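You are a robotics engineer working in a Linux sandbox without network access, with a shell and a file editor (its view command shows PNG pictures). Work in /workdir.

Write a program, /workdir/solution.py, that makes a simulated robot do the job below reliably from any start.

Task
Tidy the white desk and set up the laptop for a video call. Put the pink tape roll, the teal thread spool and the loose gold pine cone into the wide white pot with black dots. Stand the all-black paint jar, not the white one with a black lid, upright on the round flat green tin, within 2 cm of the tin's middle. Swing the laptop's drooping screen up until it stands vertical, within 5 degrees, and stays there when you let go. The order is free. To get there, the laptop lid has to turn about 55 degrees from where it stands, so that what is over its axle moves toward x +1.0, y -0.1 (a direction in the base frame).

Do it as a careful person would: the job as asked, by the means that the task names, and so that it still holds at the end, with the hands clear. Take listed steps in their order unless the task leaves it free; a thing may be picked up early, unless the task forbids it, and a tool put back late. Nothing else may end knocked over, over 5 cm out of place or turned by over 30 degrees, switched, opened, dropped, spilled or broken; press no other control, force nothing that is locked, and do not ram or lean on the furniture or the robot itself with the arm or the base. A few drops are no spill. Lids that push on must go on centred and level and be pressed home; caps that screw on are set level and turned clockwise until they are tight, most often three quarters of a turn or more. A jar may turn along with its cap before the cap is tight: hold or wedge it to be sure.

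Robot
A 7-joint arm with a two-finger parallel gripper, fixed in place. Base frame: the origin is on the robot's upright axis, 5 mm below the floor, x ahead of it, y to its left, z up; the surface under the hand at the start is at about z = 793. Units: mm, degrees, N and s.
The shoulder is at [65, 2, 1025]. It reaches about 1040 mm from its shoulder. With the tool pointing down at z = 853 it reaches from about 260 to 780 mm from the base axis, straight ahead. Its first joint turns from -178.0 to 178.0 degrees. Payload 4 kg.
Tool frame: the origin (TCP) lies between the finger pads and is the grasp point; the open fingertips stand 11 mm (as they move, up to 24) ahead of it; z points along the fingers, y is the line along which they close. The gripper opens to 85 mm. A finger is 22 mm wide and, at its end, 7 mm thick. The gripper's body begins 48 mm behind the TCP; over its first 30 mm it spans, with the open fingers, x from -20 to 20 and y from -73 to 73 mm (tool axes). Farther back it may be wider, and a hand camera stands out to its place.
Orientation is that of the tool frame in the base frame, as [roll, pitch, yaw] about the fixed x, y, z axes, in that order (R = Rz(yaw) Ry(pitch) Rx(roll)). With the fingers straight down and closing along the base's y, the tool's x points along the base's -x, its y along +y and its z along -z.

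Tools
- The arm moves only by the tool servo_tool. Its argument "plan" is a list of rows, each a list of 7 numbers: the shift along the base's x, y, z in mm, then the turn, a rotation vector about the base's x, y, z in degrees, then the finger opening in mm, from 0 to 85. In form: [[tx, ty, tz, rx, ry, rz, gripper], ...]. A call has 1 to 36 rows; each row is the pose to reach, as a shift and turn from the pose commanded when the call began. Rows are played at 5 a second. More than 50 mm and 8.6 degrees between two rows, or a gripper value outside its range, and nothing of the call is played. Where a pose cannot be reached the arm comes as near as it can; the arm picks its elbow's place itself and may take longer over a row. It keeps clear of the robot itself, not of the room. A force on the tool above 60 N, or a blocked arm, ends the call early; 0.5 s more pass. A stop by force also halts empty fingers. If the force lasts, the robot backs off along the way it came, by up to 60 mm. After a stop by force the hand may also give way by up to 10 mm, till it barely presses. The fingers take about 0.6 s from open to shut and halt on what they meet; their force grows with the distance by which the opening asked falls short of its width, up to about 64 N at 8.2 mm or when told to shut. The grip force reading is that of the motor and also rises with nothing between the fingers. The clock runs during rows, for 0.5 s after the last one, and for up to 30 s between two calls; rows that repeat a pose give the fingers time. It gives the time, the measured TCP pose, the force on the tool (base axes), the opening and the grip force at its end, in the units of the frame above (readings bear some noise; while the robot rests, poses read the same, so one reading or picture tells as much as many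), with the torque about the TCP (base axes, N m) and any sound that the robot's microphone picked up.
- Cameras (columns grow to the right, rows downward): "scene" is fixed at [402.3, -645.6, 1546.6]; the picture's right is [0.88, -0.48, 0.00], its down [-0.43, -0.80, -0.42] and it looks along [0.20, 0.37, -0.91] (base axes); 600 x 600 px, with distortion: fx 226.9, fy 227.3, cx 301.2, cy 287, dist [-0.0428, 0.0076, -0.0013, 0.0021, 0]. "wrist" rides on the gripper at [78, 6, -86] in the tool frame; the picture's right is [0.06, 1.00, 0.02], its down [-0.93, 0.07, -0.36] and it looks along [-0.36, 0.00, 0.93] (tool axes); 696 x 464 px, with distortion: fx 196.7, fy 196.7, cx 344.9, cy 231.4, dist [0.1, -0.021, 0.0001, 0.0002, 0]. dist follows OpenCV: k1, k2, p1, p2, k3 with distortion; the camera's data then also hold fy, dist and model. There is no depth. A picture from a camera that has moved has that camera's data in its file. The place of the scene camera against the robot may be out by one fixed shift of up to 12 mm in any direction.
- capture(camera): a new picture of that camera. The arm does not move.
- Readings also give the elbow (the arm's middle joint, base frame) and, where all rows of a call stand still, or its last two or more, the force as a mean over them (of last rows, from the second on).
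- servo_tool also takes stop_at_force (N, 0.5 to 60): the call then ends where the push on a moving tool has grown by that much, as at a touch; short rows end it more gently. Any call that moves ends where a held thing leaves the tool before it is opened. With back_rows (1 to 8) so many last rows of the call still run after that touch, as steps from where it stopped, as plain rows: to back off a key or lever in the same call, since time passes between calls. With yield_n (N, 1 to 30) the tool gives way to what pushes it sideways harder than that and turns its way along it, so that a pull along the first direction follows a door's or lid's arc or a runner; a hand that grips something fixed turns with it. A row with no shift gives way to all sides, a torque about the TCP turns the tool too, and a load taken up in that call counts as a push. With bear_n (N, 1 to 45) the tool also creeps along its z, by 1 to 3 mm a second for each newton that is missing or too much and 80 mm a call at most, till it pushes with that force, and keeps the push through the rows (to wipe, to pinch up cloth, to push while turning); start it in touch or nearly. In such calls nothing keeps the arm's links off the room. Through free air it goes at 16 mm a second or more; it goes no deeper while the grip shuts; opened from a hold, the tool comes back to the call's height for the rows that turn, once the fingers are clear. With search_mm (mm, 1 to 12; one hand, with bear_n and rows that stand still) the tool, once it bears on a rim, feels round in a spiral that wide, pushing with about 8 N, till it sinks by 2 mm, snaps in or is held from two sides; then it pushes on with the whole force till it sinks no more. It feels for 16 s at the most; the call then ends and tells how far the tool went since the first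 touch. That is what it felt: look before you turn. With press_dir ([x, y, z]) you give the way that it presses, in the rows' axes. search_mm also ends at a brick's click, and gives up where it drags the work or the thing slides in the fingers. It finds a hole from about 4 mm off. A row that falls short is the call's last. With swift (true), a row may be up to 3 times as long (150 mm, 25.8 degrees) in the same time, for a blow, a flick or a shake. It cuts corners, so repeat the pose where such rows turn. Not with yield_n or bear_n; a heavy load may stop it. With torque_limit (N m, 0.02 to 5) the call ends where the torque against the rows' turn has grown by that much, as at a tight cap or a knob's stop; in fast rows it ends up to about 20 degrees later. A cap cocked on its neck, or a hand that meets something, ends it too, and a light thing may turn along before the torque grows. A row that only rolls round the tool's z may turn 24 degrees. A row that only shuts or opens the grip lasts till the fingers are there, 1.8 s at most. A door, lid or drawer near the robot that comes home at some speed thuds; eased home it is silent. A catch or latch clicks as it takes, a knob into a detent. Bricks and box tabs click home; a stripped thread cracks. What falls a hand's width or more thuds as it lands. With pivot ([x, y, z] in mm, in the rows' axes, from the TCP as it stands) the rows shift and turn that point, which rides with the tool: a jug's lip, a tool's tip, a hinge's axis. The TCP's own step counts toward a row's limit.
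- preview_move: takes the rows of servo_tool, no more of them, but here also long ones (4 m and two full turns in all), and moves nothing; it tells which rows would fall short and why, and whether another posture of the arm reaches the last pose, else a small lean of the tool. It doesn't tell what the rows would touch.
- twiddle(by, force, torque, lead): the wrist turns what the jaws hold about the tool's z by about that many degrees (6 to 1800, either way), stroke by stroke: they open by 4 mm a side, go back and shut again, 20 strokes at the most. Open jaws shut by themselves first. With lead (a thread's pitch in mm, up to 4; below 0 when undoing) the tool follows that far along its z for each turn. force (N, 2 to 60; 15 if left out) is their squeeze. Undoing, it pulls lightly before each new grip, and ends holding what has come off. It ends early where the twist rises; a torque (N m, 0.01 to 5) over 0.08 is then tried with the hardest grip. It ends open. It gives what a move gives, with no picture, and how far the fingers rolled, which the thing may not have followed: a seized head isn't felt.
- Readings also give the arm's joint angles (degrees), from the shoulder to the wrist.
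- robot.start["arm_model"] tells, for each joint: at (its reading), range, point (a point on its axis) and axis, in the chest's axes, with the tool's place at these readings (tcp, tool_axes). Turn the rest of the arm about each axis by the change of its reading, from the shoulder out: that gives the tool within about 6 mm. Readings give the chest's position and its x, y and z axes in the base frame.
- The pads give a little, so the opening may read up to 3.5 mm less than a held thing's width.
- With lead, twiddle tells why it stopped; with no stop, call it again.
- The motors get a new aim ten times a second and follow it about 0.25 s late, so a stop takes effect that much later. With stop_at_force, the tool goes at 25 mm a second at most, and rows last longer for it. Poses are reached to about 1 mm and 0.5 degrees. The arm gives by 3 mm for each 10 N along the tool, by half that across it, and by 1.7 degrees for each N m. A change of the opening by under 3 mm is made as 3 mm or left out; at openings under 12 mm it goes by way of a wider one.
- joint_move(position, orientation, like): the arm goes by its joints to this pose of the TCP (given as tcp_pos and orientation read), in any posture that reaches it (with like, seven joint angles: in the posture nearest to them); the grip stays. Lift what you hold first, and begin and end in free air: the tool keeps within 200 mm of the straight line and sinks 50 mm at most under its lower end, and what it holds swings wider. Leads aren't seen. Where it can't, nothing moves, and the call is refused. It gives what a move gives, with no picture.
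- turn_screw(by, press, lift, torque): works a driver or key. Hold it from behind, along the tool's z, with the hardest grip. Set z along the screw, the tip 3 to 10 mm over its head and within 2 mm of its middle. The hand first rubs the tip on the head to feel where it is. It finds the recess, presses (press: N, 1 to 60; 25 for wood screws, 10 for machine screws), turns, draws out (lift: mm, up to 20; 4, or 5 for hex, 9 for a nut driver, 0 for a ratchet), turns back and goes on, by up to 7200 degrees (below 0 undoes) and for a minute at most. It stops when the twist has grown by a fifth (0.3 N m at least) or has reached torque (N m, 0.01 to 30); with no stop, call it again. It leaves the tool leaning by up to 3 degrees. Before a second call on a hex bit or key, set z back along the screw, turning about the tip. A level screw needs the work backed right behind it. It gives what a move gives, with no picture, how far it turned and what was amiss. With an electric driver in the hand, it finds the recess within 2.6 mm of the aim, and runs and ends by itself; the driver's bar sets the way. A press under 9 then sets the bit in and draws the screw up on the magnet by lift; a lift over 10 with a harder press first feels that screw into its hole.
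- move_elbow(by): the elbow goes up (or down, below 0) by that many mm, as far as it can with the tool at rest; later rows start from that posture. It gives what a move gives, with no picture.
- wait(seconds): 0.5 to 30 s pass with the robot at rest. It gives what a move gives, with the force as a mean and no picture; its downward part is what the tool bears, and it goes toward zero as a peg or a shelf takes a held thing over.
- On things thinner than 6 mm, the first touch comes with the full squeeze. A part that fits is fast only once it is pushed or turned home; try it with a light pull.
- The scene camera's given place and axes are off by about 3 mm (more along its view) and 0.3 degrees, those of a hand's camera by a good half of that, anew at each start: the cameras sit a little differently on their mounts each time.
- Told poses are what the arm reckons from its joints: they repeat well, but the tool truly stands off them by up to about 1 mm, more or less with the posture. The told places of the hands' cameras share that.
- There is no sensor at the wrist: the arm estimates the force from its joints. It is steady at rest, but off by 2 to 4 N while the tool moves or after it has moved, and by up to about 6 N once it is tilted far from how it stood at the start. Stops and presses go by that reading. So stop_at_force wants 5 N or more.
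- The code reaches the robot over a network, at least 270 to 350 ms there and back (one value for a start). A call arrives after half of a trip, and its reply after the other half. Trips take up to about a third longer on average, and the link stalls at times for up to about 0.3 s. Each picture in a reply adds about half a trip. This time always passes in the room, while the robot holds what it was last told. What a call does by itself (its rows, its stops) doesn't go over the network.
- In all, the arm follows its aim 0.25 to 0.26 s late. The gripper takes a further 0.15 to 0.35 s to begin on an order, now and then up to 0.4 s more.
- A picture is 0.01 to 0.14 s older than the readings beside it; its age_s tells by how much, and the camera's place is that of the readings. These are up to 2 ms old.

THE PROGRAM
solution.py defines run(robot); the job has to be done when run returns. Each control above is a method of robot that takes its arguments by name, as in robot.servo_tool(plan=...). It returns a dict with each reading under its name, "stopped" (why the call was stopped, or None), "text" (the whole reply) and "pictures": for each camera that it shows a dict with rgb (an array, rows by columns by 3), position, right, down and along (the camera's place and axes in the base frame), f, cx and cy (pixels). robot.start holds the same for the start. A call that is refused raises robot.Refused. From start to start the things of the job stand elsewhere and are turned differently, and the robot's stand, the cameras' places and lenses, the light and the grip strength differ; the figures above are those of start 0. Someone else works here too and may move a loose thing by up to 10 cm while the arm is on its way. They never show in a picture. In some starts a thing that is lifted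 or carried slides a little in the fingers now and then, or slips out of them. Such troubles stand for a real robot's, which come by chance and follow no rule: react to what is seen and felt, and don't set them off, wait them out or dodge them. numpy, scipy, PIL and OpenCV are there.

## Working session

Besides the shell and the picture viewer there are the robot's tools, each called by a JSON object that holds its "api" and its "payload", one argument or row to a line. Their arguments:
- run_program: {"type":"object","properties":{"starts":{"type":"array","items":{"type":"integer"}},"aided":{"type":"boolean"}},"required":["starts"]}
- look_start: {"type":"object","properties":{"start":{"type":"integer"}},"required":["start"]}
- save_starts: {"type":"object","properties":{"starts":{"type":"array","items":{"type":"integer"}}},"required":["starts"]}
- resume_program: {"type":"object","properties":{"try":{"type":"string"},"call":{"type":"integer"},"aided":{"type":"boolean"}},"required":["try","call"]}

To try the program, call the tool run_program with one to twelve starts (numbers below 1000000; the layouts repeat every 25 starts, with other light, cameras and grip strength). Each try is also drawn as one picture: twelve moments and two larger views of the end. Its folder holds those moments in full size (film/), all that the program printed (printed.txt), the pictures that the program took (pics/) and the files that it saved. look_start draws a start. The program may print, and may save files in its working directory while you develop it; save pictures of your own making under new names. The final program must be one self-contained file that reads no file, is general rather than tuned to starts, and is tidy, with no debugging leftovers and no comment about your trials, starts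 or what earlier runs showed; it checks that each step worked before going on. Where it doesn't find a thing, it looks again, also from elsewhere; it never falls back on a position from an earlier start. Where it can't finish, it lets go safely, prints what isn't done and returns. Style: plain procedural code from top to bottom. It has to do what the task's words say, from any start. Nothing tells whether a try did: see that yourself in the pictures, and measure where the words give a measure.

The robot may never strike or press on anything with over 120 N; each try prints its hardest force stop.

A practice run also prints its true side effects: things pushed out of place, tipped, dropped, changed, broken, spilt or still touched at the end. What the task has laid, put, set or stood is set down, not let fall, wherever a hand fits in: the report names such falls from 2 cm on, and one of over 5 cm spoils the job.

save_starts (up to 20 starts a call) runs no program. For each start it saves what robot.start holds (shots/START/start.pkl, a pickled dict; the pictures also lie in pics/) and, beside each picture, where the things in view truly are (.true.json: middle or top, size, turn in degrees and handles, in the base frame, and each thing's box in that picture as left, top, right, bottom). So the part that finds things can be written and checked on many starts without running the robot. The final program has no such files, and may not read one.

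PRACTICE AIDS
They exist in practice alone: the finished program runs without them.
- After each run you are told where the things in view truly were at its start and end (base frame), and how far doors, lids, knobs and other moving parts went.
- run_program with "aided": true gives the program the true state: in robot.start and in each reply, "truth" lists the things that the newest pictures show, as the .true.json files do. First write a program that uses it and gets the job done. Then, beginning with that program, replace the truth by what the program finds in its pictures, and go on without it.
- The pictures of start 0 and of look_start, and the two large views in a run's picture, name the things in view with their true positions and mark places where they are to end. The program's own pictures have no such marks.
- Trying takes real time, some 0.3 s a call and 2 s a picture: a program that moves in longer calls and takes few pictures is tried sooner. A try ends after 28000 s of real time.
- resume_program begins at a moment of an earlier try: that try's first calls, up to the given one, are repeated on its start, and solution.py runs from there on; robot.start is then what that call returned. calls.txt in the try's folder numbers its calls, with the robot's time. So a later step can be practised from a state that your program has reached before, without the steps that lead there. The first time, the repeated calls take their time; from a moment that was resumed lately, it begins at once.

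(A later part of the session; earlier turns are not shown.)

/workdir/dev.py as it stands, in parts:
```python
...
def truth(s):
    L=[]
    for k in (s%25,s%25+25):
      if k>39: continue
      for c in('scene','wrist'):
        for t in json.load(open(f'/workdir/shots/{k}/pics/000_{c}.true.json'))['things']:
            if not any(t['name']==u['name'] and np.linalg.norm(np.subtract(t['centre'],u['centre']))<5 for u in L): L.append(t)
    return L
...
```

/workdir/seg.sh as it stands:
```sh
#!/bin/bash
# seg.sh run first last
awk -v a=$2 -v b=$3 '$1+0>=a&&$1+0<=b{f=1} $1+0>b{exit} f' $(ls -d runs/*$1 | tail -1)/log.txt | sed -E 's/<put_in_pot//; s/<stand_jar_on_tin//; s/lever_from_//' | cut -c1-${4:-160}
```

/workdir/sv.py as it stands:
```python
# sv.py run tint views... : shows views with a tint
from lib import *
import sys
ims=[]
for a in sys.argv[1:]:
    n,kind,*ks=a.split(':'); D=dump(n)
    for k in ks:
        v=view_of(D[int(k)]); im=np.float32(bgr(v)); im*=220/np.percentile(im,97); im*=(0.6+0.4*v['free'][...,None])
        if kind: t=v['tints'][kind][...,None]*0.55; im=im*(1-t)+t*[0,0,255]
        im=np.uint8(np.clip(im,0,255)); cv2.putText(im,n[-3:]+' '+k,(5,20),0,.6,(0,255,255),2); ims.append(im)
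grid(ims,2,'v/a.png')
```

{"api": "run_program", "payload": {
  "starts": [500,520,505,504,508,509,524,503,502,521,510,511]
}}

```text
start 500: the program ran to its end; ended at 711 s after 241 calls; force stops 0; side effects: none; picture: runs/069_start500/film.png
truly, at the start (base frame, mm): paper tape roll middle [416.0, 48.0, 801.0], turned 151.0 degrees; polka dot pot middle [432.0, -683.0, 858.0], turned 84.0 degrees; thread spool middle [372.0, 181.0, 822.0], turned 11.0 degrees; pine cone middle [494.0, 121.0, 826.0], turned 2.0 degrees; chalk paint pot middle [444.0, 203.0, 832.0], turned 153.0 degrees; wax tin middle [546.0, 240.0, 817.0], turned -107.0 degrees; laptop lid middle [636.0, -223.0, 974.0], turned to 35.0 degrees (shut 0.0, open 125.0); chalk paint pot middle [656.0, 146.0, 832.0], turned -91.0 degrees
truly, at the end (base frame, mm): paper tape roll middle [443.0, -708.0, 807.0], turned 97.0 degrees; polka dot pot middle [432.0, -683.0, 858.0], turned 84.0 degrees; thread spool middle [432.0, -640.0, 814.0], turned 90.0 degrees; pine cone middle [446.0, -712.0, 848.0], turned -130.0 degrees; chalk paint pot middle [549.0, 237.0, 880.0], turned -78.0 degrees; wax tin middle [546.0, 240.0, 817.0], turned -107.0 degrees; laptop lid middle [734.0, -222.0, 1035.0], turned to 88.7 degrees (shut 0.0, open 125.0); note slip middle [403.0, -81.0, 793.0], its own corners [[362.0, -15.0, 793.0], [360.0, -146.0, 793.0], [444.0, -147.0, 793.0], [446.0, -16.0, 793.0]], 100% lying open; note slip middle [400.0, -228.0, 793.0], its own corners [[355.0, -165.0, 793.0], [362.0, -296.0, 793.0], [446.0, -291.0, 793.0], [439.0, -160.0, 793.0]], 100% lying open; laptop middle [595.0, -220.0, 879.0], turned -91.0 degrees; laptop riser middle [592.0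, -220.0, 831.0], turned -91.0 degrees
truly, parts that move: laptop lid turns from 0 (shut) to 125 (open) degrees: 35 at the start, 34.9 to 88.7 on the way, 88.7 at the end; laptop power key slides from 0 (shut) to 3 (open) mm: -0 at the start, -0 to -0 on the way, -0 at the end; arm lamp switch turns from -9 (shut) to 9 (open) degrees: -9 at the start, -9 to -9 on the way, -9 at the end
STOP 65 lever<lever_from_front stopped in row 30: the arm was blocked; the commanded pose is now the 
All done.
p 35.1 [3,1];F 41.5 [1,2];F 53.0 [-1,2];F 62.0 [-4,4];S 82.9 [-7,3];S 88.6 [-18,1] ['screen', 'tape', 'spool', 'cone', 'jar']

start 520: the program ran to its end; ended at 632 s after 210 calls; force stops 0; side effects: none; picture: runs/069_start520/film.png
truly, at the start (base frame, mm): paper tape roll middle [377.0, 113.0, 706.0], turned 69.0 degrees; polka dot pot middle [526.0, -541.0, 758.0], turned 82.0 degrees; thread spool middle [338.0, 150.0, 725.0], turned 43.0 degrees; pine cone middle [450.0, 103.0, 729.0], turned -141.0 degrees; chalk paint pot middle [395.0, 232.0, 734.0], turned 99.0 degrees; wax tin middle [504.0, 270.0, 720.0], turned -96.0 degrees; laptop lid middle [627.0, -136.0, 858.0], turned to 35.0 degrees (shut 0.0, open 125.0); bead jar middle [789.0, 189.0, 1176.0], turned -85.0 degrees; chalk paint pot middle [788.0, 95.0, 1173.0], turned -125.0 degrees; acrylic paint bottle middle [785.0, 21.0, 1185.0], turned -117.0 degrees; chalk paint pot middle [611.0, 193.0, 734.0], turned -85.0 degrees; left under-shelf basket middle [737.0, 166.0, 1382.0], slid to 0.0 (shut 0.0, open 150.0); acrylic paint bottle middle [786.0, -19.0, 1185.0], turned -117.0 degrees; pine cone topiary middle [657.0, 311.0, 820.0], turned -98.0 degrees
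truly, at the end (base frame, mm): polka dot pot middle [526.0, -541.0, 758.0], turned 82.0 degrees; chalk paint pot middle [506.0, 271.0, 777.0], turned -132.0 degrees; wax tin middle [504.0, 270.0, 720.0], turned -96.0 degrees; laptop lid middle [726.0, -134.0, 912.0], turned to 87.0 degrees (shut 0.0, open 125.0); note slip middle [406.0, -30.0, 699.0], its own corners [[364.0, 25.0, 699.0], [374.0, -92.0, 699.0], [448.0, -85.0, 699.0], [438.0, 31.0, 699.0]], 100% lying open; note slip middle [417.0, -161.0, 699.0], its own corners [[371.0, -109.0, 699.0], [389.0, -224.0, 699.0], [463.0, -213.0, 699.0], [445.0, -97.0, 700.0]], 100% lying open; laptop middle [606.0, -136.0, 773.0], turned -89.0 degrees; laptop riser middle [601.0, -136.0, 732.0], turned -89.0 degrees; chalk paint pot middle [611.0, 193.0, 734.0], turned -85.0 degrees
truly, parts that move: laptop lid turns from 0 (shut) to 125 (open) degrees: 35 at the start, 34.9 to 87 on the way, 87 at the end; left under-shelf basket slides from 0 (shut) to 150 (open) mm: 0 at the start, 0 to 0 on the way, 0 at the end; laptop power key slides from 0 (shut) to 3 (open) mm: -0 at the start, -0 to -0 on the way, -0 at the end; arm lamp switch turns from -9 (shut) to 9 (open) degrees: -9 at the start, -9 to -9 on the way, -9 at the end
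All done.
p 35.1 [1,0];F 52.4 [1,-1];F 65.5 [0,-1];S 87.3 [1,-1] ['screen', 'tape', 'spool', 'cone', 'jar']

start 505: the program ran to its end; ended at 602 s after 222 calls; force stops 0; side effects: none; picture: runs/069_start505/film.png
truly, at the start (base frame, mm): paper tape roll middle [620.0, 110.0, 814.0], turned 5.0 degrees; polka dot pot middle [587.0, -611.0, 873.0], turned 164.0 degrees; thread spool middle [440.0, 202.0, 836.0], turned 146.0 degrees; pine cone middle [519.0, 187.0, 841.0], turned 34.0 degrees; chalk paint pot middle [430.0, 281.0, 846.0], turned 97.0 degrees; wax tin middle [597.0, 316.0, 831.0], turned -69.0 degrees; laptop lid middle [733.0, -153.0, 992.0], turned to 35.0 degrees (shut 0.0, open 125.0); chalk paint pot middle [720.0, 224.0, 846.0], turned -86.0 degrees; note slip middle [482.0, -28.0, 807.0], its own corners [[435.0, 36.0, 807.0], [444.0, -98.0, 807.0], [529.0, -92.0, 807.0], [520.0, 41.0, 807.0]], 100% lying open
truly, at the end (base frame, mm): polka dot pot middle [586.0, -611.0, 873.0], turned 164.0 degrees; chalk paint pot middle [601.0, 315.0, 896.0], turned -133.0 degrees; wax tin middle [598.0, 316.0, 831.0], turned -69.0 degrees; laptop lid middle [825.0, -150.0, 1054.0], turned to 92.3 degrees (shut 0.0, open 125.0); note slip middle [482.0, -28.0, 807.0], its own corners [[435.0, 36.0, 807.0], [444.0, -98.0, 807.0], [529.0, -92.0, 807.0], [520.0, 41.0, 807.0]], 100% lying open; note slip middle [492.0, -178.0, 807.0], its own corners [[441.0, -117.0, 807.0], [459.0, -250.0, 807.0], [544.0, -238.0, 807.0], [525.0, -106.0, 807.0]], 100% lying open; laptop middle [674.0, -155.0, 895.0], turned -88.0 degrees; laptop riser middle [671.0, -155.0, 846.0], turned -88.0 degrees; chalk paint pot middle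 [720.0, 224.0, 846.0], turned -86.0 degrees
truly, parts that move: laptop lid turns from 0 (shut) to 125 (open) degrees: 35 at the start, 35 to 92.3 on the way, 92.3 at the end; laptop power key slides from 0 (shut) to 3 (open) mm: -0 at the start, -0 to -0 on the way, -0 at the end; arm lamp switch turns from -9 (shut) to 9 (open) degrees: -9 at the start, -9 to -9 on the way, -9 at the end
All done.
p 43.0 [2,0];p 50.2 [4,0];F 66.4 [3,0];D 65.0 [-22,0];S 86.5 [-30,-1];S 92.4 [-34,-2] ['screen', 'tape', 'spool', 'cone', 'jar']

start 504: the program ran to its end; ended at 633 s after 243 calls; force stops 0; side effects: none; picture: runs/069_start504/film.png
truly, at the start (base frame, mm): paper tape roll middle [435.0, 172.0, 810.0], turned 179.0 degrees; polka dot pot middle [535.0, -656.0, 869.0], turned -95.0 degrees; thread spool middle [509.0, 210.0, 832.0], turned -107.0 degrees; pine cone middle [508.0, 125.0, 836.0], turned -110.0 degrees; chalk paint pot middle [443.0, 311.0, 842.0], turned 139.0 degrees; wax tin middle [616.0, 279.0, 827.0], turned -83.0 degrees; laptop lid middle [705.0, -185.0, 982.0], turned to 35.0 degrees (shut 0.0, open 125.0); note slip middle [469.0, -42.0, 803.0], its own corners [[428.0, 25.0, 803.0], [425.0, -107.0, 803.0], [510.0, -108.0, 803.0], [512.0, 24.0, 803.0]], 100% lying open; note slip middle [467.0, -190.0, 803.0], its own corners [[421.0, -126.0, 803.0], [428.0, -258.0, 803.0], [513.0, -254.0, 803.0], [505.0, -122.0, 803.0]], 100% lying open; laptop middle [679.0, -183.0, 886.0], turned -95.0 degrees; laptop riser middle [677.0, -183.0, 839.0], turned -95.0 degrees
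truly, at the end (base frame, mm): paper tape roll middle [522.0, -674.0, 817.0], turned 70.0 degrees; polka dot pot middle [535.0, -656.0, 869.0], turned -95.0 degrees; thread spool middle [505.0, -668.0, 839.0], turned 138.0 degrees; pine cone middle [569.0, -655.0, 850.0], turned -105.0 degrees; chalk paint pot middle [617.0, 280.0, 891.0], turned -82.0 degrees; wax tin middle [616.0, 279.0, 827.0], turned -83.0 degrees; laptop lid middle [800.0, -192.0, 1044.0], turned to 89.3 degrees (shut 0.0, open 125.0); note slip middle [469.0, -42.0, 803.0], its own corners [[428.0, 25.0, 803.0], [425.0, -107.0, 803.0], [510.0, -108.0, 803.0], [512.0, 24.0, 803.0]], 100% lying open; note slip middle [467.0, -190.0, 803.0], its own corners [[421.0, -126.0, 803.0], [428.0, -258.0, 803.0], [513.0, -254.0, 803.0], [505.0, -122.0, 803.0]], 100% lying open; laptop middle [658.0, -180.0, 886.0], turned -95.0 degrees; laptop riser middle [677.0, -183.0, 839.0], turned -95.0 degrees; chalk paint pot middle [725.0, 188.0, 842.0], turned -91.0 degrees
truly, parts that move: laptop lid turns from 0 (shut) to 125 (open) degrees: 35 at the start, 35 to 89.3 on the way, 89.3 at the end; laptop power key slides from 0 (shut) to 3 (open) mm: -0 at the start, -0 to -0 on the way, -0 at the end; arm lamp switch turns from -9 (shut) to 9 (open) degrees: -9 at the start, -9 to -9 on the way, -9 at the end
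Trouble with the tape: it isn't in the fingers
All done.
p 36.6 [0,0];F 45.1 [1,0];F 64.7 [0,0];D 63.4 [-22,1];S 89.1 [-21,1] ['screen', 'tape', 'tape', 'spool', 'cone', 'jar']

start 508: the program ran to its end; ended at 901 s after 326 calls; force stops 1, the hardest at 60 N; side effects: none; picture: runs/069_start508/film.png
truly, at the start (base frame, mm): paper tape roll middle [497.0, 123.0, 795.0], turned 0.0 degrees; polka dot pot middle [583.0, -581.0, 854.0], turned -76.0 degrees; thread spool middle [431.0, 213.0, 817.0], turned 113.0 degrees; pine cone middle [570.0, 208.0, 821.0], turned 75.0 degrees; chalk paint pot middle [440.0, 368.0, 827.0], turned -116.0 degrees; wax tin middle [593.0, 353.0, 812.0], turned -85.0 degrees; laptop lid middle [717.0, -111.0, 968.0], turned to 35.0 degrees (shut 0.0, open 125.0); note slip middle [470.0, 14.0, 788.0], its own corners [[424.0, 77.0, 788.0], [432.0, -55.0, 788.0], [516.0, -50.0, 788.0], [509.0, 82.0, 788.0]], 100% lying open; note slip middle [479.0, -134.0, 788.0], its own corners [[429.0, -74.0, 788.0], [446.0, -205.0, 788.0], [529.0, -194.0, 788.0], [512.0, -63.0, 788.0]], 100% lying open; laptop middle [691.0, -111.0, 872.0], turned -91.0 degrees; laptop power key middle [579.0, -295.0, 883.0], slid to -0.0 (shut 0.0, open 3.0); laptop riser middle [687.0, -111.0, 825.0], turned -91.0 degrees; note slip middle [488.0, -282.0, 788.0], its own corners [[433.0, -225.0, 788.0], [459.0, -355.0, 788.0], [542.0, -338.0, 788.0], [516.0, -208.0, 788.0]], 100% lying open
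truly, at the end (base frame, mm): paper tape roll middle [598.0, -616.0, 802.0], turned -59.0 degrees; polka dot pot middle [583.0, -581.0, 854.0], turned -76.0 degrees; thread spool middle [552.0, -550.0, 808.0], turned -44.0 degrees; pine cone middle [576.0, -591.0, 826.0], turned -128.0 degrees; chalk paint pot middle [608.0, 355.0, 876.0], turned 46.0 degrees; wax tin middle [612.0, 352.0, 812.0], turned -81.0 degrees; laptop lid middle [808.0, -110.0, 1029.0], turned to 89.7 degrees (shut 0.0, open 125.0); note slip middle [470.0, 14.0, 788.0], its own corners [[424.0, 77.0, 788.0], [432.0, -55.0, 788.0], [516.0, -50.0, 788.0], [509.0, 82.0, 788.0]], 100% lying open; note slip middle [479.0, -134.0, 788.0], its own corners [[429.0, -74.0, 788.0], [446.0, -205.0, 788.0], [529.0, -194.0, 788.0], [512.0, -63.0, 788.0]], 100% lying open; laptop middle [665.0, -110.0, 872.0], turned -90.0 degrees; laptop riser middle [687.0, -111.0, 825.0], turned -91.0 degrees
truly, parts that move: laptop lid turns from 0 (shut) to 125 (open) degrees: 35 at the start, 34.9 to 89.7 on the way, 89.7 at the end; laptop power key slides from 0 (shut) to 3 (open) mm: -0 at the start, -0 to -0 on the way, -0 at the end; arm lamp switch turns from -9 (shut) to 9 (open) degrees: -9 at the start, -9 to -9 on the way, -9 at the end
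STOP 105 lever<lever_from_side stopped in row 30: the force on the tool passed its limit at 60 N (the
Trouble with the jar: the tin is out of reach
Trouble with the jar: the tin is out of reach
Trouble with the jar: the tin is out of reach
STOP 284 let_go stopped in row 7: the held thing left the tool; the commanded pose is 
All done.
p 35.2 [2,0];F 42.4 [2,0];F 54.7 [4,1];F 63.1 [0,1];D 63.1 [-27,0];S 84.9 [-24,2];S 89.6 [-28,1] ['screen', 'tape', 'spool', 'cone', 'jar', 'jar', 'jar', 'jar']

start 509: the program ran to its end; ended at 1012 s after 362 calls; force stops 0; side effects: none; picture: runs/069_start509/film.png
truly, at the start (base frame, mm): paper tape roll middle [394.0, 118.0, 811.0], turned 123.0 degrees; polka dot pot middle [537.0, -611.0, 869.0], turned 177.0 degrees; thread spool middle [419.0, 268.0, 832.0], turned 20.0 degrees; pine cone middle [518.0, 211.0, 837.0], turned -10.0 degrees; chalk paint pot middle [381.0, 349.0, 842.0], turned 55.0 degrees; wax tin middle [506.0, 350.0, 827.0], turned -82.0 degrees; laptop lid middle [699.0, -116.0, 985.0], turned to 35.0 degrees (shut 0.0, open 125.0); note slip middle [445.0, -4.0, 803.0], its own corners [[396.0, 57.0, 803.0], [411.0, -75.0, 803.0], [495.0, -65.0, 803.0], [480.0, 67.0, 803.0]], 100% lying open; note slip middle [463.0, -152.0, 803.0], its own corners [[409.0, -94.0, 803.0], [433.0, -225.0, 803.0], [516.0, -209.0, 803.0], [492.0, -79.0, 803.0]], 100% lying open; laptop middle [673.0, -117.0, 888.0], turned -87.0 degrees
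truly, at the end (base frame, mm): paper tape roll middle [520.0, -637.0, 817.0], turned 31.0 degrees; polka dot pot middle [537.0, -611.0, 869.0], turned 177.0 degrees; thread spool middle [442.0, 44.0, 818.0], turned -1.0 degrees; pine cone middle [569.0, -637.0, 850.0], turned 163.0 degrees; chalk paint pot middle [507.0, 351.0, 891.0], turned 174.0 degrees; wax tin middle [506.0, 350.0, 827.0], turned -82.0 degrees; laptop lid middle [786.0, -110.0, 1046.0], turned to 88.6 degrees (shut 0.0, open 125.0); note slip middle [445.0, -4.0, 803.0], its own corners [[396.0, 57.0, 803.0], [411.0, -75.0, 803.0], [495.0, -65.0, 803.0], [480.0, 67.0, 803.0]], 100% lying open; note slip middle [463.0, -152.0, 803.0], its own corners [[409.0, -94.0, 803.0], [433.0, -225.0, 803.0], [516.0, -209.0, 803.0], [492.0, -79.0, 803.0]], 100% lying open; laptop middle [645.0, -118.0, 888.0], turned -87.0 degrees; laptop power key middle [545.0, -309.0, 899.0], slid to -0.0 (shut 0.0, open 3.0); laptop riser middle [670.0, -117.0, 841.0], turned -87.0 degrees; note slip middle [480.0, -299.0, 803.0], its own corners [[422.0, -246.0, 803.0], [455.0, -374.0, 803.0], [537.0, -353.0, 803.0], [504.0, -225.0, 803.0]], 100% lying open
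truly, parts that move: laptop lid turns from 0 (shut) to 125 (open) degrees: 35 at the start, 34.9 to 88.6 on the way, 88.6 at the end; laptop power key slides from 0 (shut) to 3 (open) mm: -0 at the start, -0 to -0 on the way, -0 at the end; arm lamp switch turns from -9 (shut) to 9 (open) degrees: -9 at the start, -9 to -9 on the way, -9 at the end
STOP 153 move<carry_to_pot<put_in_pot stopped in row 5: the held thing left the tool; the commanded pose is 
Trouble with the spool: a move ended early (stopped in row 5: the held thing left the tool; the commanded pose is now the measured one)
Trouble with the spool: the fingers didn't find the ground beside it
Trouble with the spool: the fingers didn't find the ground beside it
Trouble with the spool: the fingers didn't find the ground beside it
Trouble with the spool: the fingers didn't find the ground beside it
Trouble with the spool: the fingers didn't find the ground beside it
Not done: spool
p 35.2 [2,0];F 42.9 [2,0];F 63.7 [1,0];D 63.5 [-28,2];S 86.4 [-27,2];S 88.6 [-30,1] ['screen', 'tape', 'spool', 'cone', 'jar', 'spool', 'spool', 'spool', 'spool', 'spool']

start 524: the program ran to its end; ended at 760 s after 281 calls; force stops 0; side effects: none; picture: runs/069_start524/film.png
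truly, at the start (base frame, mm): paper tape roll middle [458.0, 49.0, 735.0], turned 37.0 degrees; polka dot pot middle [505.0, -631.0, 788.0], turned 7.0 degrees; thread spool middle [477.0, 145.0, 754.0], turned -39.0 degrees; pine cone middle [560.0, 64.0, 758.0], turned 123.0 degrees; chalk paint pot middle [480.0, 244.0, 763.0], turned -100.0 degrees; wax tin middle [593.0, 164.0, 750.0], turned 18.0 degrees; laptop lid middle [702.0, -199.0, 894.0], turned to 35.0 degrees (shut 0.0, open 125.0); clear tub middle [216.0, -418.0, 800.0], turned -142.0 degrees; paper tape roll middle [312.0, -455.0, 783.0], turned -90.0 degrees; laptop power key middle [568.0, -357.0, 816.0], slid to -0.0 (shut 0.0, open 3.0); note slip middle [486.0, -341.0, 728.0], its own corners [[440.0, -287.0, 728.0], [456.0, -405.0, 728.0], [532.0, -395.0, 728.0], [515.0, -276.0, 728.0]], 100% lying open; note slip middle [486.0, -207.0, 728.0], its own corners [[444.0, -150.0, 728.0], [452.0, -269.0, 728.0], [528.0, -264.0, 728.0], [520.0, -144.0, 728.0]], 100% lying open; computer mouse middle [500.0, -468.0, 744.0], turned -61.0 degrees; tall tub middle [35.0, -458.0, 833.0], turned -82.0 degrees; bead jar middle [585.0, -466.0, 773.0], turned -62.0 degrees
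truly, at the end (base frame, mm): polka dot pot middle [506.0, -632.0, 788.0], turned 6.0 degrees; pine cone middle [518.0, -666.0, 778.0], turned -12.0 degrees; chalk paint pot middle [593.0, 163.0, 807.0], turned 31.0 degrees; wax tin middle [594.0, 164.0, 750.0], turned 18.0 degrees; laptop lid middle [780.0, -204.0, 949.0], turned to 89.5 degrees (shut 0.0, open 125.0); note slip middle [486.0, -73.0, 728.0], its own corners [[448.0, -13.0, 728.0], [448.0, -132.0, 728.0], [524.0, -132.0, 728.0], [525.0, -13.0, 728.0]], 100% lying open; laptop middle [652.0, -195.0, 807.0], turned -94.0 degrees; note slip middle [486.0, -207.0, 728.0], its own corners [[444.0, -150.0, 728.0], [452.0, -269.0, 728.0], [528.0, -264.0, 728.0], [520.0, -144.0, 728.0]], 100% lying open; laptop riser middle [645.0, -194.0, 763.0], turned -93.0 degrees; chalk paint pot middle [714.0, 138.0, 763.0], turned -90.0 degrees; laptop power key middle [541.0, -356.0, 816.0], slid to -0.0 (shut 0.0, open 3.0)
truly, parts that move: laptop lid turns from 0 (shut) to 125 (open) degrees: 35 at the start, 34.9 to 89.5 on the way, 89.5 at the end; laptop power key slides from 0 (shut) to 3 (open) mm: -0 at the start, -0 to -0 on the way, -0 at the end; left under-shelf basket slides from 0 (shut) to 153 (open) mm: 0 at the start, 0 to 0 on the way, 0 at the end; arm lamp switch turns from -9 (shut) to 9 (open) degrees: -9 at the start, -9 to -9 on the way, -9 at the end
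STOP 170 move<carry_to_pot<put_in_pot stopped in row 4: the held thing left the tool; the commanded pose is 
Trouble with the spool: a move ended early (stopped in row 4: the held thing left the tool; the commanded pose is now the measured one)
All done.
p 35.1 [2,0];F 47.4 [2,1];F 51.6 [7,2];F 63.5 [3,3];D 63.4 [-27,0];S 85.6 [-26,1];S 89.7 [-28,0] ['screen', 'tape', 'spool', 'cone', 'spool', 'jar']

start 503: the program ran to its end; ended at 650 s after 257 calls; force stops 1, the hardest at 68 N; side effects: none; picture: runs/069_start503/film.png
truly, at the start (base frame, mm): paper tape roll middle [242.0, 314.0, 793.0], turned -56.0 degrees; polka dot pot middle [819.0, -88.0, 850.0], turned -59.0 degrees; thread spool middle [163.0, 337.0, 814.0], turned 161.0 degrees; pine cone middle [274.0, 414.0, 818.0], turned 12.0 degrees; chalk paint pot middle [106.0, 415.0, 824.0], turned -69.0 degrees; wax tin middle [157.0, 516.0, 809.0], turned -25.0 degrees; laptop lid middle [592.0, 320.0, 963.0], turned to 35.0 degrees (shut 0.0, open 125.0); note slip middle [438.0, 143.0, 786.0], its own corners [[362.0, 152.0, 785.0], [462.0, 70.0, 785.0], [514.0, 134.0, 786.0], [414.0, 216.0, 786.0]], 100% lying open; note slip middle [332.0, 242.0, 786.0], its own corners [[257.0, 256.0, 785.0], [351.0, 167.0, 785.0], [408.0, 228.0, 786.0], [313.0, 316.0, 785.0]], 100% lying open; laptop power key middle [618.0, 96.0, 880.0], slid to -0.0 (shut 0.0, open 3.0); laptop middle [573.0, 302.0, 869.0], turned -47.0 degrees; laptop riser middle [570.0, 300.0, 823.0], turned -47.0 degrees; note slip middle [544.0, 44.0, 786.0], its own corners [[467.0, 47.0, 785.0], [573.0, -27.0, 786.0], [621.0, 41.0, 785.0], [515.0, 115.0, 785.0]], 100% lying open
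truly, at the end (base frame, mm): polka dot pot middle [819.0, -87.0, 850.0], turned -59.0 degrees; pine cone middle [834.0, -89.0, 832.0], turned 111.0 degrees; chalk paint pot middle [158.0, 516.0, 872.0], turned -10.0 degrees; wax tin middle [157.0, 516.0, 809.0], turned -25.0 degrees; laptop lid middle [652.0, 391.0, 1023.0], turned to 88.5 degrees (shut 0.0, open 125.0); note slip middle [332.0, 242.0, 786.0], its own corners [[257.0, 256.0, 785.0], [351.0, 167.0, 785.0], [408.0, 228.0, 786.0], [313.0, 316.0, 785.0]], 100% lying open; note slip middle [438.0, 143.0, 786.0], its own corners [[362.0, 152.0, 785.0], [462.0, 70.0, 785.0], [514.0, 134.0, 786.0], [414.0, 216.0, 786.0]], 100% lying open; laptop middle [557.0, 291.0, 869.0], turned -44.0 degrees; laptop riser middle [571.0, 300.0, 823.0], turned -47.0 degrees
truly, parts that move: laptop lid turns from 0 (shut) to 125 (open) degrees: 35 at the start, 34.9 to 88.5 on the way, 88.5 at the end; laptop power key slides from 0 (shut) to 3 (open) mm: -0 at the start, -0 to -0 on the way, -0 at the end; arm lamp switch turns from -9 (shut) to 9 (open) degrees: -9 at the start, -9 to -9 on the way, -9 at the end
STOP 86 lever<lever_from_side stopped in row 25: the force on the tool passed its limit at 68 N (the
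All done.
p 35.3 [2,0];F 42.3 [-2,1];F 51.8 [-4,0];F 62.6 [-7,1];S 80.8 [-7,1];S 82.8 [-15,3];S 88.8 [-20,3] ['screen', 'tape', 'spool', 'cone', 'jar']

start 502: the program ran to its end; ended at 588 s after 218 calls; force stops 0; side effects: none; picture: runs/069_start502/film.png
truly, at the start (base frame, mm): paper tape roll middle [450.0, 56.0, 778.0], turned -149.0 degrees; polka dot pot middle [378.0, -671.0, 835.0], turned -86.0 degrees; thread spool middle [392.0, 154.0, 799.0], turned 18.0 degrees; pine cone middle [454.0, 129.0, 803.0], turned 57.0 degrees; chalk paint pot middle [396.0, 266.0, 809.0], turned -115.0 degrees; wax tin middle [560.0, 227.0, 794.0], turned -104.0 degrees; laptop lid middle [629.0, -224.0, 948.0], turned to 35.0 degrees (shut 0.0, open 125.0)
truly, at the end (base frame, mm): polka dot pot middle [378.0, -671.0, 835.0], turned -86.0 degrees; chalk paint pot middle [561.0, 226.0, 856.0], turned 15.0 degrees; wax tin middle [560.0, 227.0, 794.0], turned -104.0 degrees; laptop lid middle [739.0, -237.0, 1007.0], turned to 88.4 degrees (shut 0.0, open 125.0); note slip middle [404.0, -80.0, 771.0], its own corners [[366.0, -14.0, 770.0], [360.0, -142.0, 770.0], [443.0, -146.0, 771.0], [448.0, -17.0, 770.0]], 100% lying open; note slip middle [398.0, -223.0, 771.0], its own corners [[355.0, -160.0, 770.0], [359.0, -289.0, 770.0], [441.0, -286.0, 771.0], [437.0, -158.0, 771.0]], 100% lying open; laptop middle [604.0, -222.0, 854.0], turned -96.0 degrees; laptop riser middle [602.0, -221.0, 808.0], turned -96.0 degrees
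truly, parts that move: laptop lid turns from 0 (shut) to 125 (open) degrees: 35 at the start, 35 to 88.4 on the way, 88.4 at the end; laptop power key slides from 0 (shut) to 3 (open) mm: -0 at the start, -0 to -0 on the way, -0 at the end; arm lamp switch turns from -9 (shut) to 9 (open) degrees: -9 at the start, -9 to -9 on the way, -9 at the end
STOP 166 feel<put_in_pot stopped in row 23: the held thing left the tool; the commanded pose is
Trouble with the cone: it isn't in the fingers
All done.
p 36.2 [-1,-1];F 46.0 [-1,-2];F 64.5 [-1,-1];S 88.5 [-1,-1] ['screen', 'tape', 'spool', 'cone', 'jar']

start 521: the program ran to its end; ended at 640 s after 213 calls; force stops 0; side effects: none; picture: runs/069_start521/film.png
truly, at the start (base frame, mm): paper tape roll middle [406.0, 51.0, 778.0], turned 8.0 degrees; polka dot pot middle [559.0, -669.0, 835.0], turned -80.0 degrees; thread spool middle [392.0, 134.0, 799.0], turned -121.0 degrees; pine cone middle [471.0, 106.0, 803.0], turned -65.0 degrees; chalk paint pot middle [388.0, 221.0, 809.0], turned -112.0 degrees; wax tin middle [529.0, 263.0, 794.0], turned -34.0 degrees; laptop lid middle [670.0, -207.0, 948.0], turned to 35.0 degrees (shut 0.0, open 125.0); chalk paint pot middle [671.0, 159.0, 809.0], turned -88.0 degrees; note slip middle [432.0, -78.0, 771.0], its own corners [[388.0, -14.0, 770.0], [392.0, -144.0, 770.0], [476.0, -141.0, 771.0], [471.0, -11.0, 770.0]], 100% lying open; pine cone topiary middle [732.0, 290.0, 899.0], turned -91.0 degrees
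truly, at the end (base frame, mm): paper tape roll middle [563.0, -671.0, 784.0], turned -103.0 degrees; polka dot pot middle [559.0, -669.0, 835.0], turned -80.0 degrees; thread spool middle [534.0, -649.0, 801.0], turned -121.0 degrees; pine cone middle [588.0, -705.0, 821.0], turned -175.0 degrees; chalk paint pot middle [530.0, 264.0, 857.0], turned 22.0 degrees; wax tin middle [529.0, 263.0, 794.0], turned -34.0 degrees; laptop lid middle [782.0, -212.0, 1008.0], turned to 87.2 degrees (shut 0.0, open 125.0); note slip middle [432.0, -78.0, 771.0], its own corners [[388.0, -14.0, 770.0], [392.0, -144.0, 770.0], [476.0, -141.0, 771.0], [471.0, -11.0, 770.0]], 100% lying open; note slip middle [437.0, -223.0, 771.0], its own corners [[389.0, -163.0, 770.0], [402.0, -292.0, 770.0], [485.0, -283.0, 771.0], [471.0, -154.0, 771.0]], 100% lying open; laptop middle [647.0, -206.0, 854.0], turned -92.0 degrees; laptop riser middle [644.0, -206.0, 807.0], turned -92.0 degrees; chalk paint pot middle [671.0, 159.0, 809.0], turned -88.0 degrees
truly, parts that move: laptop lid turns from 0 (shut) to 125 (open) degrees: 35 at the start, 35 to 87.2 on the way, 87.2 at the end; laptop power key slides from 0 (shut) to 3 (open) mm: -0 at the start, -0 to -0 on the way, -0 at the end; arm lamp switch turns from -9 (shut) to 9 (open) degrees: -9 at the start, -9 to -9 on the way, -9 at the end
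STOP 49 lever<lever_from_front stopped in row 30: the arm was blocked; the commanded pose is now the 
All done.
p 35.2 [1,0];F 45.1 [2,0];F 64.9 [1,0];S 86.7 [3,0] ['screen', 'tape', 'spool', 'cone', 'jar']

start 510: the program ran to its end; ended at 767 s after 230 calls; force stops 0; side effects: none; picture: runs/069_start510/film.png
truly, at the start (base frame, mm): paper tape roll middle [437.0, 41.0, 700.0], turned -141.0 degrees; polka dot pot middle [398.0, -616.0, 751.0], turned -170.0 degrees; thread spool middle [531.0, 31.0, 719.0], turned 122.0 degrees; pine cone middle [464.0, 132.0, 723.0], turned -101.0 degrees; chalk paint pot middle [442.0, 225.0, 728.0], turned -36.0 degrees; wax tin middle [548.0, 180.0, 714.0], turned -103.0 degrees; laptop lid middle [626.0, -232.0, 852.0], turned to 35.0 degrees (shut 0.0, open 125.0); pine cone topiary middle [747.0, 194.0, 811.0], turned -147.0 degrees
truly, at the end (base frame, mm): paper tape roll middle [402.0, -629.0, 705.0], turned 114.0 degrees; polka dot pot middle [399.0, -618.0, 751.0], turned -170.0 degrees; thread spool middle [416.0, -587.0, 729.0], turned 153.0 degrees; pine cone middle [375.0, -653.0, 739.0], turned 94.0 degrees; chalk paint pot middle [549.0, 179.0, 771.0], turned 84.0 degrees; wax tin middle [548.0, 180.0, 714.0], turned -103.0 degrees; laptop lid middle [727.0, -250.0, 906.0], turned to 89.3 degrees (shut 0.0, open 125.0); note slip middle [433.0, -87.0, 693.0], its own corners [[402.0, -25.0, 693.0], [389.0, -140.0, 693.0], [463.0, -149.0, 693.0], [476.0, -33.0, 693.0]], 100% lying open; note slip middle [418.0, -216.0, 693.0], its own corners [[383.0, -156.0, 693.0], [379.0, -272.0, 693.0], [453.0, -276.0, 693.0], [458.0, -159.0, 694.0]], 100% lying open; laptop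 middle [604.0, -228.0, 768.0], turned -100.0 degrees; laptop riser middle [602.0, -227.0, 726.0], turned -100.0 degrees; chalk paint pot middle [676.0, 92.0, 728.0], turned -96.0 degrees
truly, parts that move: laptop lid turns from 0 (shut) to 125 (open) degrees: 35 at the start, 35 to 89.3 on the way, 89.3 at the end; left under-shelf basket slides from 0 (shut) to 149 (open) mm: 0 at the start, 0 to 0 on the way, 0 at the end; laptop power key slides from 0 (shut) to 3 (open) mm: -0 at the start, -0 to -0 on the way, -0 at the end; arm lamp switch turns from -9 (shut) to 9 (open) degrees: -9 at the start, -9 to -9 on the way, -9 at the end
All done.
p 42.2 [0,0];p 49.4 [1,0];p 57.0 [1,0];p 63.7 [1,1];p 71.4 [-1,0];p 79.0 [-1,0];p 89.5 [0,0] ['screen', 'tape', 'spool', 'cone', 'jar']

start 511: the program ran to its end; ended at 627 s after 211 calls; force stops 0; side effects: none; picture: runs/069_start511/film.png
truly, at the start (base frame, mm): paper tape roll middle [416.0, 34.0, 734.0], turned 73.0 degrees; polka dot pot middle [485.0, -623.0, 787.0], turned -63.0 degrees; thread spool middle [487.0, 50.0, 754.0], turned 106.0 degrees; pine cone middle [529.0, 96.0, 758.0], turned 43.0 degrees; chalk paint pot middle [455.0, 149.0, 763.0], turned 83.0 degrees; wax tin middle [576.0, 228.0, 749.0], turned -106.0 degrees; laptop lid middle [659.0, -204.0, 894.0], turned to 35.0 degrees (shut 0.0, open 125.0); bead jar middle [857.0, 116.0, 1219.0], turned -90.0 degrees; chalk paint pot middle [847.0, 19.0, 1217.0], turned -130.0 degrees
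truly, at the end (base frame, mm): polka dot pot middle [486.0, -623.0, 787.0], turned -63.0 degrees; thread spool middle [526.0, -647.0, 773.0], turned -1.0 degrees; pine cone middle [486.0, -657.0, 778.0], turned 173.0 degrees; chalk paint pot middle [577.0, 225.0, 807.0], turned -137.0 degrees; wax tin middle [576.0, 228.0, 749.0], turned -106.0 degrees; laptop lid middle [758.0, -207.0, 950.0], turned to 89.1 degrees (shut 0.0, open 125.0); note slip middle [443.0, -76.0, 727.0], its own corners [[405.0, -15.0, 727.0], [405.0, -136.0, 727.0], [482.0, -136.0, 727.0], [482.0, -15.0, 727.0]], 100% lying open; note slip middle [443.0, -211.0, 727.0], its own corners [[400.0, -153.0, 727.0], [408.0, -273.0, 727.0], [485.0, -268.0, 727.0], [477.0, -148.0, 727.0]], 100% lying open; laptop middle [629.0, -203.0, 806.0], turned -92.0 degrees; laptop riser middle [634.0, -202.0, 762.0], turned -94.0 degrees; chalk paint pot middle [674.0, 136.0, 763.0], turned -90.0 degrees
truly, parts that move: laptop lid turns from 0 (shut) to 125 (open) degrees: 35 at the start, 35 to 89.1 on the way, 89.1 at the end; laptop power key slides from 0 (shut) to 3 (open) mm: -0 at the start, -0 to -0 on the way, -0 at the end; arm lamp switch turns from -9 (shut) to 9 (open) degrees: -9 at the start, -9 to -9 on the way, -9 at the end
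All done.
p 36.2 [4,0];F 50.8 [2,1];F 64.8 [1,1];S 89.8 [-6,-2] ['screen', 'tape', 'spool', 'cone', 'jar']
```

```bash
cd /workdir && grep -n "feel<pick_up\|grasp spool\|spot spool \[[0-9]*\] " runs/069_start509/log.txt | cut -c1-190 | tail -22; echo; ./seg.sh 069_start508 220 330 150 | grep -v "spot tape\|spot spool\|spot cone\|survey\|pot " | head -70
```

```text
255:grasp spool 123
262:   204 s feel<pick_up<stand_jar_on_tin t579 [382, 349, 849] [0, 0, 0] 85.1 0.1 [48, 35, 2, 97, -1, 48, -6]  
298:grasp spool 123
299:grasp spool 123
303:spot spool [52] 0.61 [443, 44, 816] [0.2 1.  0. ] 
305:   233 s feel<pick_up<put_in_pot t650 [443, 44, 878] [-1, 0, 2] 49.2 0.0 [6, 23, 0, 113, 0, 44, 74] stopped in row 18: the force on the tool changed by as much as was ask 
334:grasp spool 123
335:grasp spool 123
339:spot spool [58] 0.61 [442, 42, 816] [0.2 1.  0. ] 
341:   255 s feel<pick_up<put_in_pot t711 [442, 42, 877] [1, 0, 0] 49.2 0.1 [7, 23, 1, 113, 0, 44, 75] stopped in row 18: the force on the tool changed by as much as was ask 
370:grasp spool 123
371:grasp spool 123
375:spot spool [64] 0.61 [443, 44, 816] [0.2 1.  0. ] 
377:   277 s feel<pick_up<put_in_pot t771 [443, 44, 878] [-2, -1, 0] 49.2 0.0 [6, 23, 0, 113, 0, 44, 73] stopped in row 18: the force on the tool changed by as much as was ask 
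406:grasp spool 124
407:grasp spool 124
410:spot spool [70] 0.60 [441, 47, 816] [-0.2  1.  -0. ] 
412:   298 s feel<pick_up<put_in_pot t827 [442, 48, 877] [-2, 1, 1] 49.2 0.1 [24, 24, 23, 114, -13, 45, -74] stopped in row 18: the force on the tool changed by as much as was ask 
440:grasp spool 123
441:grasp spool 123
445:spot spool [76] 0.61 [442, 41, 816] [0.2 1.  0. ] 
447:   319 s feel<pick_up<put_in_pot t883 [442, 41, 877] [0, 1, -1] 49.2 0.0 [6, 23, 0, 113, 0, 44, 74] stopped in row 19: the force on the tool changed by as much as was ask 

lid 89.6 [-27, 1]
rings tin [44, 45, 46, 47] 0.91 [594, 353, 812] 
rings jar [44, 45, 46, 47] 0.82 [442, 369, 827] 
grasp jar 0
grasp jar 0
   224 s travel<pick_up t624 [443, 369, 1014] [-1, -2, 0] 85.3 0.2 [42, 32, -3, 68, 1, 80, -5]  
   225 s move<pick_up t626 [442, 370, 943] [-4, -2, 2] 85.3 0.1 [42, 35, -3, 78, 2, 68, -6]  
rings jar [48] 0.88 [441, 369, 827] 
   227 s move<pick_up t628 [441, 370, 942] [-1, -1, 1] 85.3 0.0 [42, 35, -3, 78, 2, 67, -5]  
   228 s feel<pick_up t633 [441, 370, 835] [-2, -1, 1] 85.3 0.1 [43, 42, -2, 86, 1, 52, -5]  
   229 s set_gap<pick_up t635 [441, 369, 835] [-3, -2, 2] 65.1 21.0 [43, 42, -2, 86, 1, 52, -5]  
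   230 s set_gap<pick_up t636 [441, 369, 835] [-3, -2, 3] 65.1 33.6 [43, 42, -2, 86, 1, 52, -5]  
   231 s move<pick_up t638 [441, 369, 864] [-2, 0, -4] 65.1 33.1 [43, 40, -2, 84, 1, 56, -5]  
   232 s let_go t640 [440, 370, 988] [-3, -1, -3] 65.1 33.2 [43, 33, -2, 72, 1, 75, -5]  
   233 s let_go t641 [442, 369, 987] [-2, -2, -2] 65.1 33.4 [43, 33, -2, 72, 1, 75, -5]  
   234 s feel<let_go t648 [442, 369, 835] [-2, 0, -2] 65.1 33.0 [43, 42, -2, 86, 2, 52, -5] stopped in row 33: the force on the tool changed by as muc
   235 s set_gap<release<let_go t650 [442, 369, 835] [-2, -1, 0] 73.7 0.0 [43, 42, -2, 86, 2, 52, -5]  
   236 s release<let_go t654 [442, 369, 1016] [-2, -1, 1] 73.7 0.0 [42, 32, -3, 69, 2, 80, -5]  
lid 89.6 [-28, 1]
rings tin [50, 51, 52, 53] 0.88 [594, 353, 812] 
rings jar [50, 51, 52, 53] 0.80 [442, 369, 827] 
grasp jar 0
grasp jar 0
   250 s travel<pick_up t697 [442, 370, 1012] [-1, -1, 1] 85.3 0.0 [43, 32, -2, 68, 1, 80, -5]  
   251 s move<pick_up t698 [442, 368, 943] [-1, -1, 0] 85.3 0.2 [43, 35, -2, 78, 1, 68, -5]  
rings jar [54] 0.88 [443, 370, 828] 
   253 s move<pick_up t700 [443, 370, 942] [-3, -2, 0] 85.3 0.1 [43, 35, -2, 77, 1, 68, -5]  
   254 s feel<pick_up t705 [443, 371, 835] [-3, -1, 2] 85.3 0.0 [43, 42, -2, 85, 2, 52, -5]  
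   255 s set_gap<pick_up t708 [443, 370, 836] [0, 0, 0] 64.8 20.1 [42, 42, -2, 85, 2, 52, -4]  
   256 s set_gap<pick_up t710 [443, 370, 836] [0, 0, 0] 64.8 32.7 [42, 42, -2, 85, 2, 52, -4]  
   257 s move<pick_up t711 [442, 370, 865] [-2, -2, -4] 64.8 33.0 [42, 40, -2, 84, 1, 57, -4]  
   258 s let_go t713 [442, 369, 988] [-2, -1, -3] 64.8 32.8 [42, 33, -3, 72, 1, 75, -4]  
   259 s let_go t714 [444, 370, 987] [-2, 0, -3] 64.8 33.4 [42, 33, -3, 72, 2, 75, -5]  
   260 s feel<let_go t722 [443, 370, 836] [-4, 0, -2] 64.8 32.9 [43, 42, -1, 85, 1, 52, -5] stopped in row 33: the force on the tool changed by as muc
   261 s set_gap<release<let_go t723 [443, 370, 836] [-4, 0, 1] 73.7 0.1 [43, 42, -1, 85, 1, 52, -5]  
   262 s release<let_go t726 [442, 369, 1018] [-2, -2, -1] 73.7 0.0 [43, 32, -2, 68, 1, 80, -5]  
lid 89.5 [-28, 1]
rings tin [56, 57, 58, 59] 0.89 [594, 353, 812] 
rings jar [56, 57, 58, 59] 0.76 [442, 368, 827] 
grasp jar 0
grasp jar 0
   276 s travel<pick_up t768 [442, 369, 1012] [-3, -2, 2] 85.3 0.0 [43, 32, -3, 68, 2, 80, -5]  
   277 s move<pick_up t769 [442, 369, 943] [-2, -1, 0] 85.3 0.0 [42, 35, -3, 77, 2, 68, -5]  
rings jar [60] 0.92 [442, 369, 827] 
   279 s move<pick_up t771 [442, 368, 942] [-3, -2, 0] 85.3 0.0 [42, 35, -3, 78, 2, 68, -5]  
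   280 s feel<pick_up t776 [442, 368, 835] [-3, -1, 0] 85.3 0.0 [43, 42, -1, 86, 1, 52, -4]  
   281 s set_gap<pick_up t778 [442, 368, 835] [-2, -1, 0] 64.8 20.1 [43, 42, -1, 86, 1, 52, -5]  
   282 s set_gap<pick_up t780 [442, 369, 835] [-1, -1, 0] 64.8 33.5 [43, 42, -1, 86, 1, 52, -5]  
   283 s move<pick_up t781 [442, 368, 865] [-3, -2, -4] 64.8 32.9 [43, 40, -1, 84, 1, 56, -5]  
   284 s let_go t783 [442, 368, 970] [-2, -1, -2] 55.9 0.0 [43, 33, -2, 75, 1, 72, -5] stopped in row 7: the held thing left the tool; the commanded p
   285 s let_go t784 [442, 369, 988] [-3, -2, 0] 55.9 0.1 [43, 33, -2, 72, 1, 75, -5]  
   286 s feel<let_go t791 [442, 368, 824] [-4, -2, 2] 55.9 0.1 [43, 43, -2, 86, 2, 51, -6]  
   287 s set_gap<release<let_go t793 [442, 368, 824] [-4, 0, 1] 64.0 0.0 [43, 43, -2, 86, 2, 51, -5]  
   288 s release<let_go t796 [442, 368, 1018] [-3, -1, -1] 64.0 0.1 [42, 32, -3, 68, 2, 80, -5]  
lid 89.6 [-28, 1]
rings tin [62, 63, 64, 65] 0.88 [613, 353, 812] 
grasp jar 19
grasp jar 19
   302 s travel<pick_up t839 [527, 260, 1013] [-3, 0, 2] 84.8 0.0 [29, 44, 10, 49, -12, 102, -22]  
   303 s move<pick_up t840 [528, 260, 943] [-3, -2, 1] 84.8 0.0 [29, 46, 9, 59, -12, 90, -21]  
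   304 s move<pick_up t841 [528, 260, 942] [-2, -1, -1] 84.8 0.0 [29, 46, 9, 58, -12, 90, -20]  
   305 s feel<pick_up t847 [496, 260, 822] [-2, 0, 1] 84.8 0.0 [30, 49, 8, 76, -13, 70, -19]  
   306 s set_gap<pick_up t849 [496, 260, 822] [-3, 0, 0] 66.4 23.7 [30, 49, 8, 76, -13, 70, -19]  
   307 s set_gap<pick_up t850 [496, 260, 822] [-3, -1, 0] 66.4 33.7 [30, 49, 8, 76, -13, 70, -19]  
   308 s move<pick_up t852 [495, 260, 852] [-3, 0, -3] 66.4 33.1 [31, 47, 8, 74, -12, 74, -19]  
   309 s move t853 [496, 260, 911] [-3, -1, -3] 66.4 33.2 [31, 43, 9, 70, -12, 82, -20]  
   310 s move t858 [613, 352, 911] [-1, 1, -3] 65.1 30.4 [97, 80, 75, 111, -6, -12, -77]  
   311 s feel t860 [613, 352, 885] [-2, -3, 0] 64.5 29.2 [96, 84, 74, 110, -9, -12, -78] stopped in row 8: the force on the tool changed by as much as
   312 s set_gap<release t862 [613, 352, 885] [-2, -2, 0] 82.9 0.1 [96, 84, 74, 110, -9, -12, -78]  
   313 s release t864 [613, 352, 987] [-3, 0, 0] 82.9 0.1 [98, 69, 78, 111, -2, -9, -70]  
```

```bash
cd /workdir && python - <<'P'
from lib import *
for s in (0,9):
    for t in dev.truth(s):
        if t['name'] in('laptop','laptop riser','thread spool','pine cone','paper tape roll','bead jar','computer mouse'): print(t['name'],t['centre'],t['size'])
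P
python sv.py 069_start509::48:51:52 069_start509::1; grep -h "spot spool.*0\.[3-9]" runs/069_start524/log.txt | tail -4;  ./seg.sh 069_start502 160 168 200
```

```text
paper tape roll [416.0, 48.0, 801.0] [48.0, 48.0, 16.0]
thread spool [372.0, 181.0, 822.0] [29.0, 29.0, 59.0]
pine cone [494.0, 121.0, 826.0] [52.0, 52.0, 67.0]
paper tape roll [394.0, 118.0, 811.0] [49.0, 49.0, 16.0]
thread spool [419.0, 268.0, 832.0] [30.0, 30.0, 59.0]
pine cone [518.0, 211.0, 837.0] [53.0, 53.0, 68.0]
laptop [673.0, -117.0, 888.0] [425.0, 295.0, 19.0]
laptop riser [670.0, -117.0, 841.0] [361.0, 257.0, 76.0]
spot spool [43, 44, 45, 46] 0.63 [486, 150, 745] [-0.2  1.  -0. ] 
spot spool [43, 44, 46] 0.01 [556, -380, 828] [-0.9  0.3 -0. ] 
spot spool [47] 0.64 [485, 147, 745] [-0.2  1.  -0. ] 
spot spool [50, 51, 53] 0.01 [559, -377, 828] [-0.8  0.6 -0. ] 
   160 s move<carry_to_pot t442 [452, 130, 921] [0, 0, -3] 44.8 22.7 [13, 22, -7, 103, 3, 54, 9]  
   161 s move<carry_to_pot t445 [530, -215, 921] [1, 0, -1] 44.8 23.0 [-16, 34, 14, 83, -8, 63, -4]  
   162 s move<carry_to_pot t449 [386, -598, 963] [2, 0, -2] 43.5 18.0 [-38, 44, 34, 66, -12, 55, -29]  
rings pot [36] 0.85 [378, -671, 836] 
pot plan [-18, -9, -65] [10, -22, 10]
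   164 s move t451 [387, -598, 963] [1, 0, -2] 43.5 17.8 [-38, 44, 34, 66, -12, 55, -29]  
   165 s move t453 [387, -693, 963] [0, 0, 0] 43.5 18.1 [-60, 55, 18, 38, -18, 68, 6]  
   166 s feel t458 [389, -693, 856] [-1, 0, 0] 44.8 3.3 [-59, 59, 17, 49, -18, 53, 9] stopped in row 23: the held thing left the tool; the commanded pose is 
   167 s set_gap<release<let_go t460 [389, -693, 856] [0, 0, 0] 52.4 0.0 [-59, 59, 17, 49, -18, 53, 9]  
   168 s release<let_go t462 [389, -692, 1002] [0, 1, -2] 52.4 0.2 [-60, 56, 18, 29, -17, 76, 5]  
```

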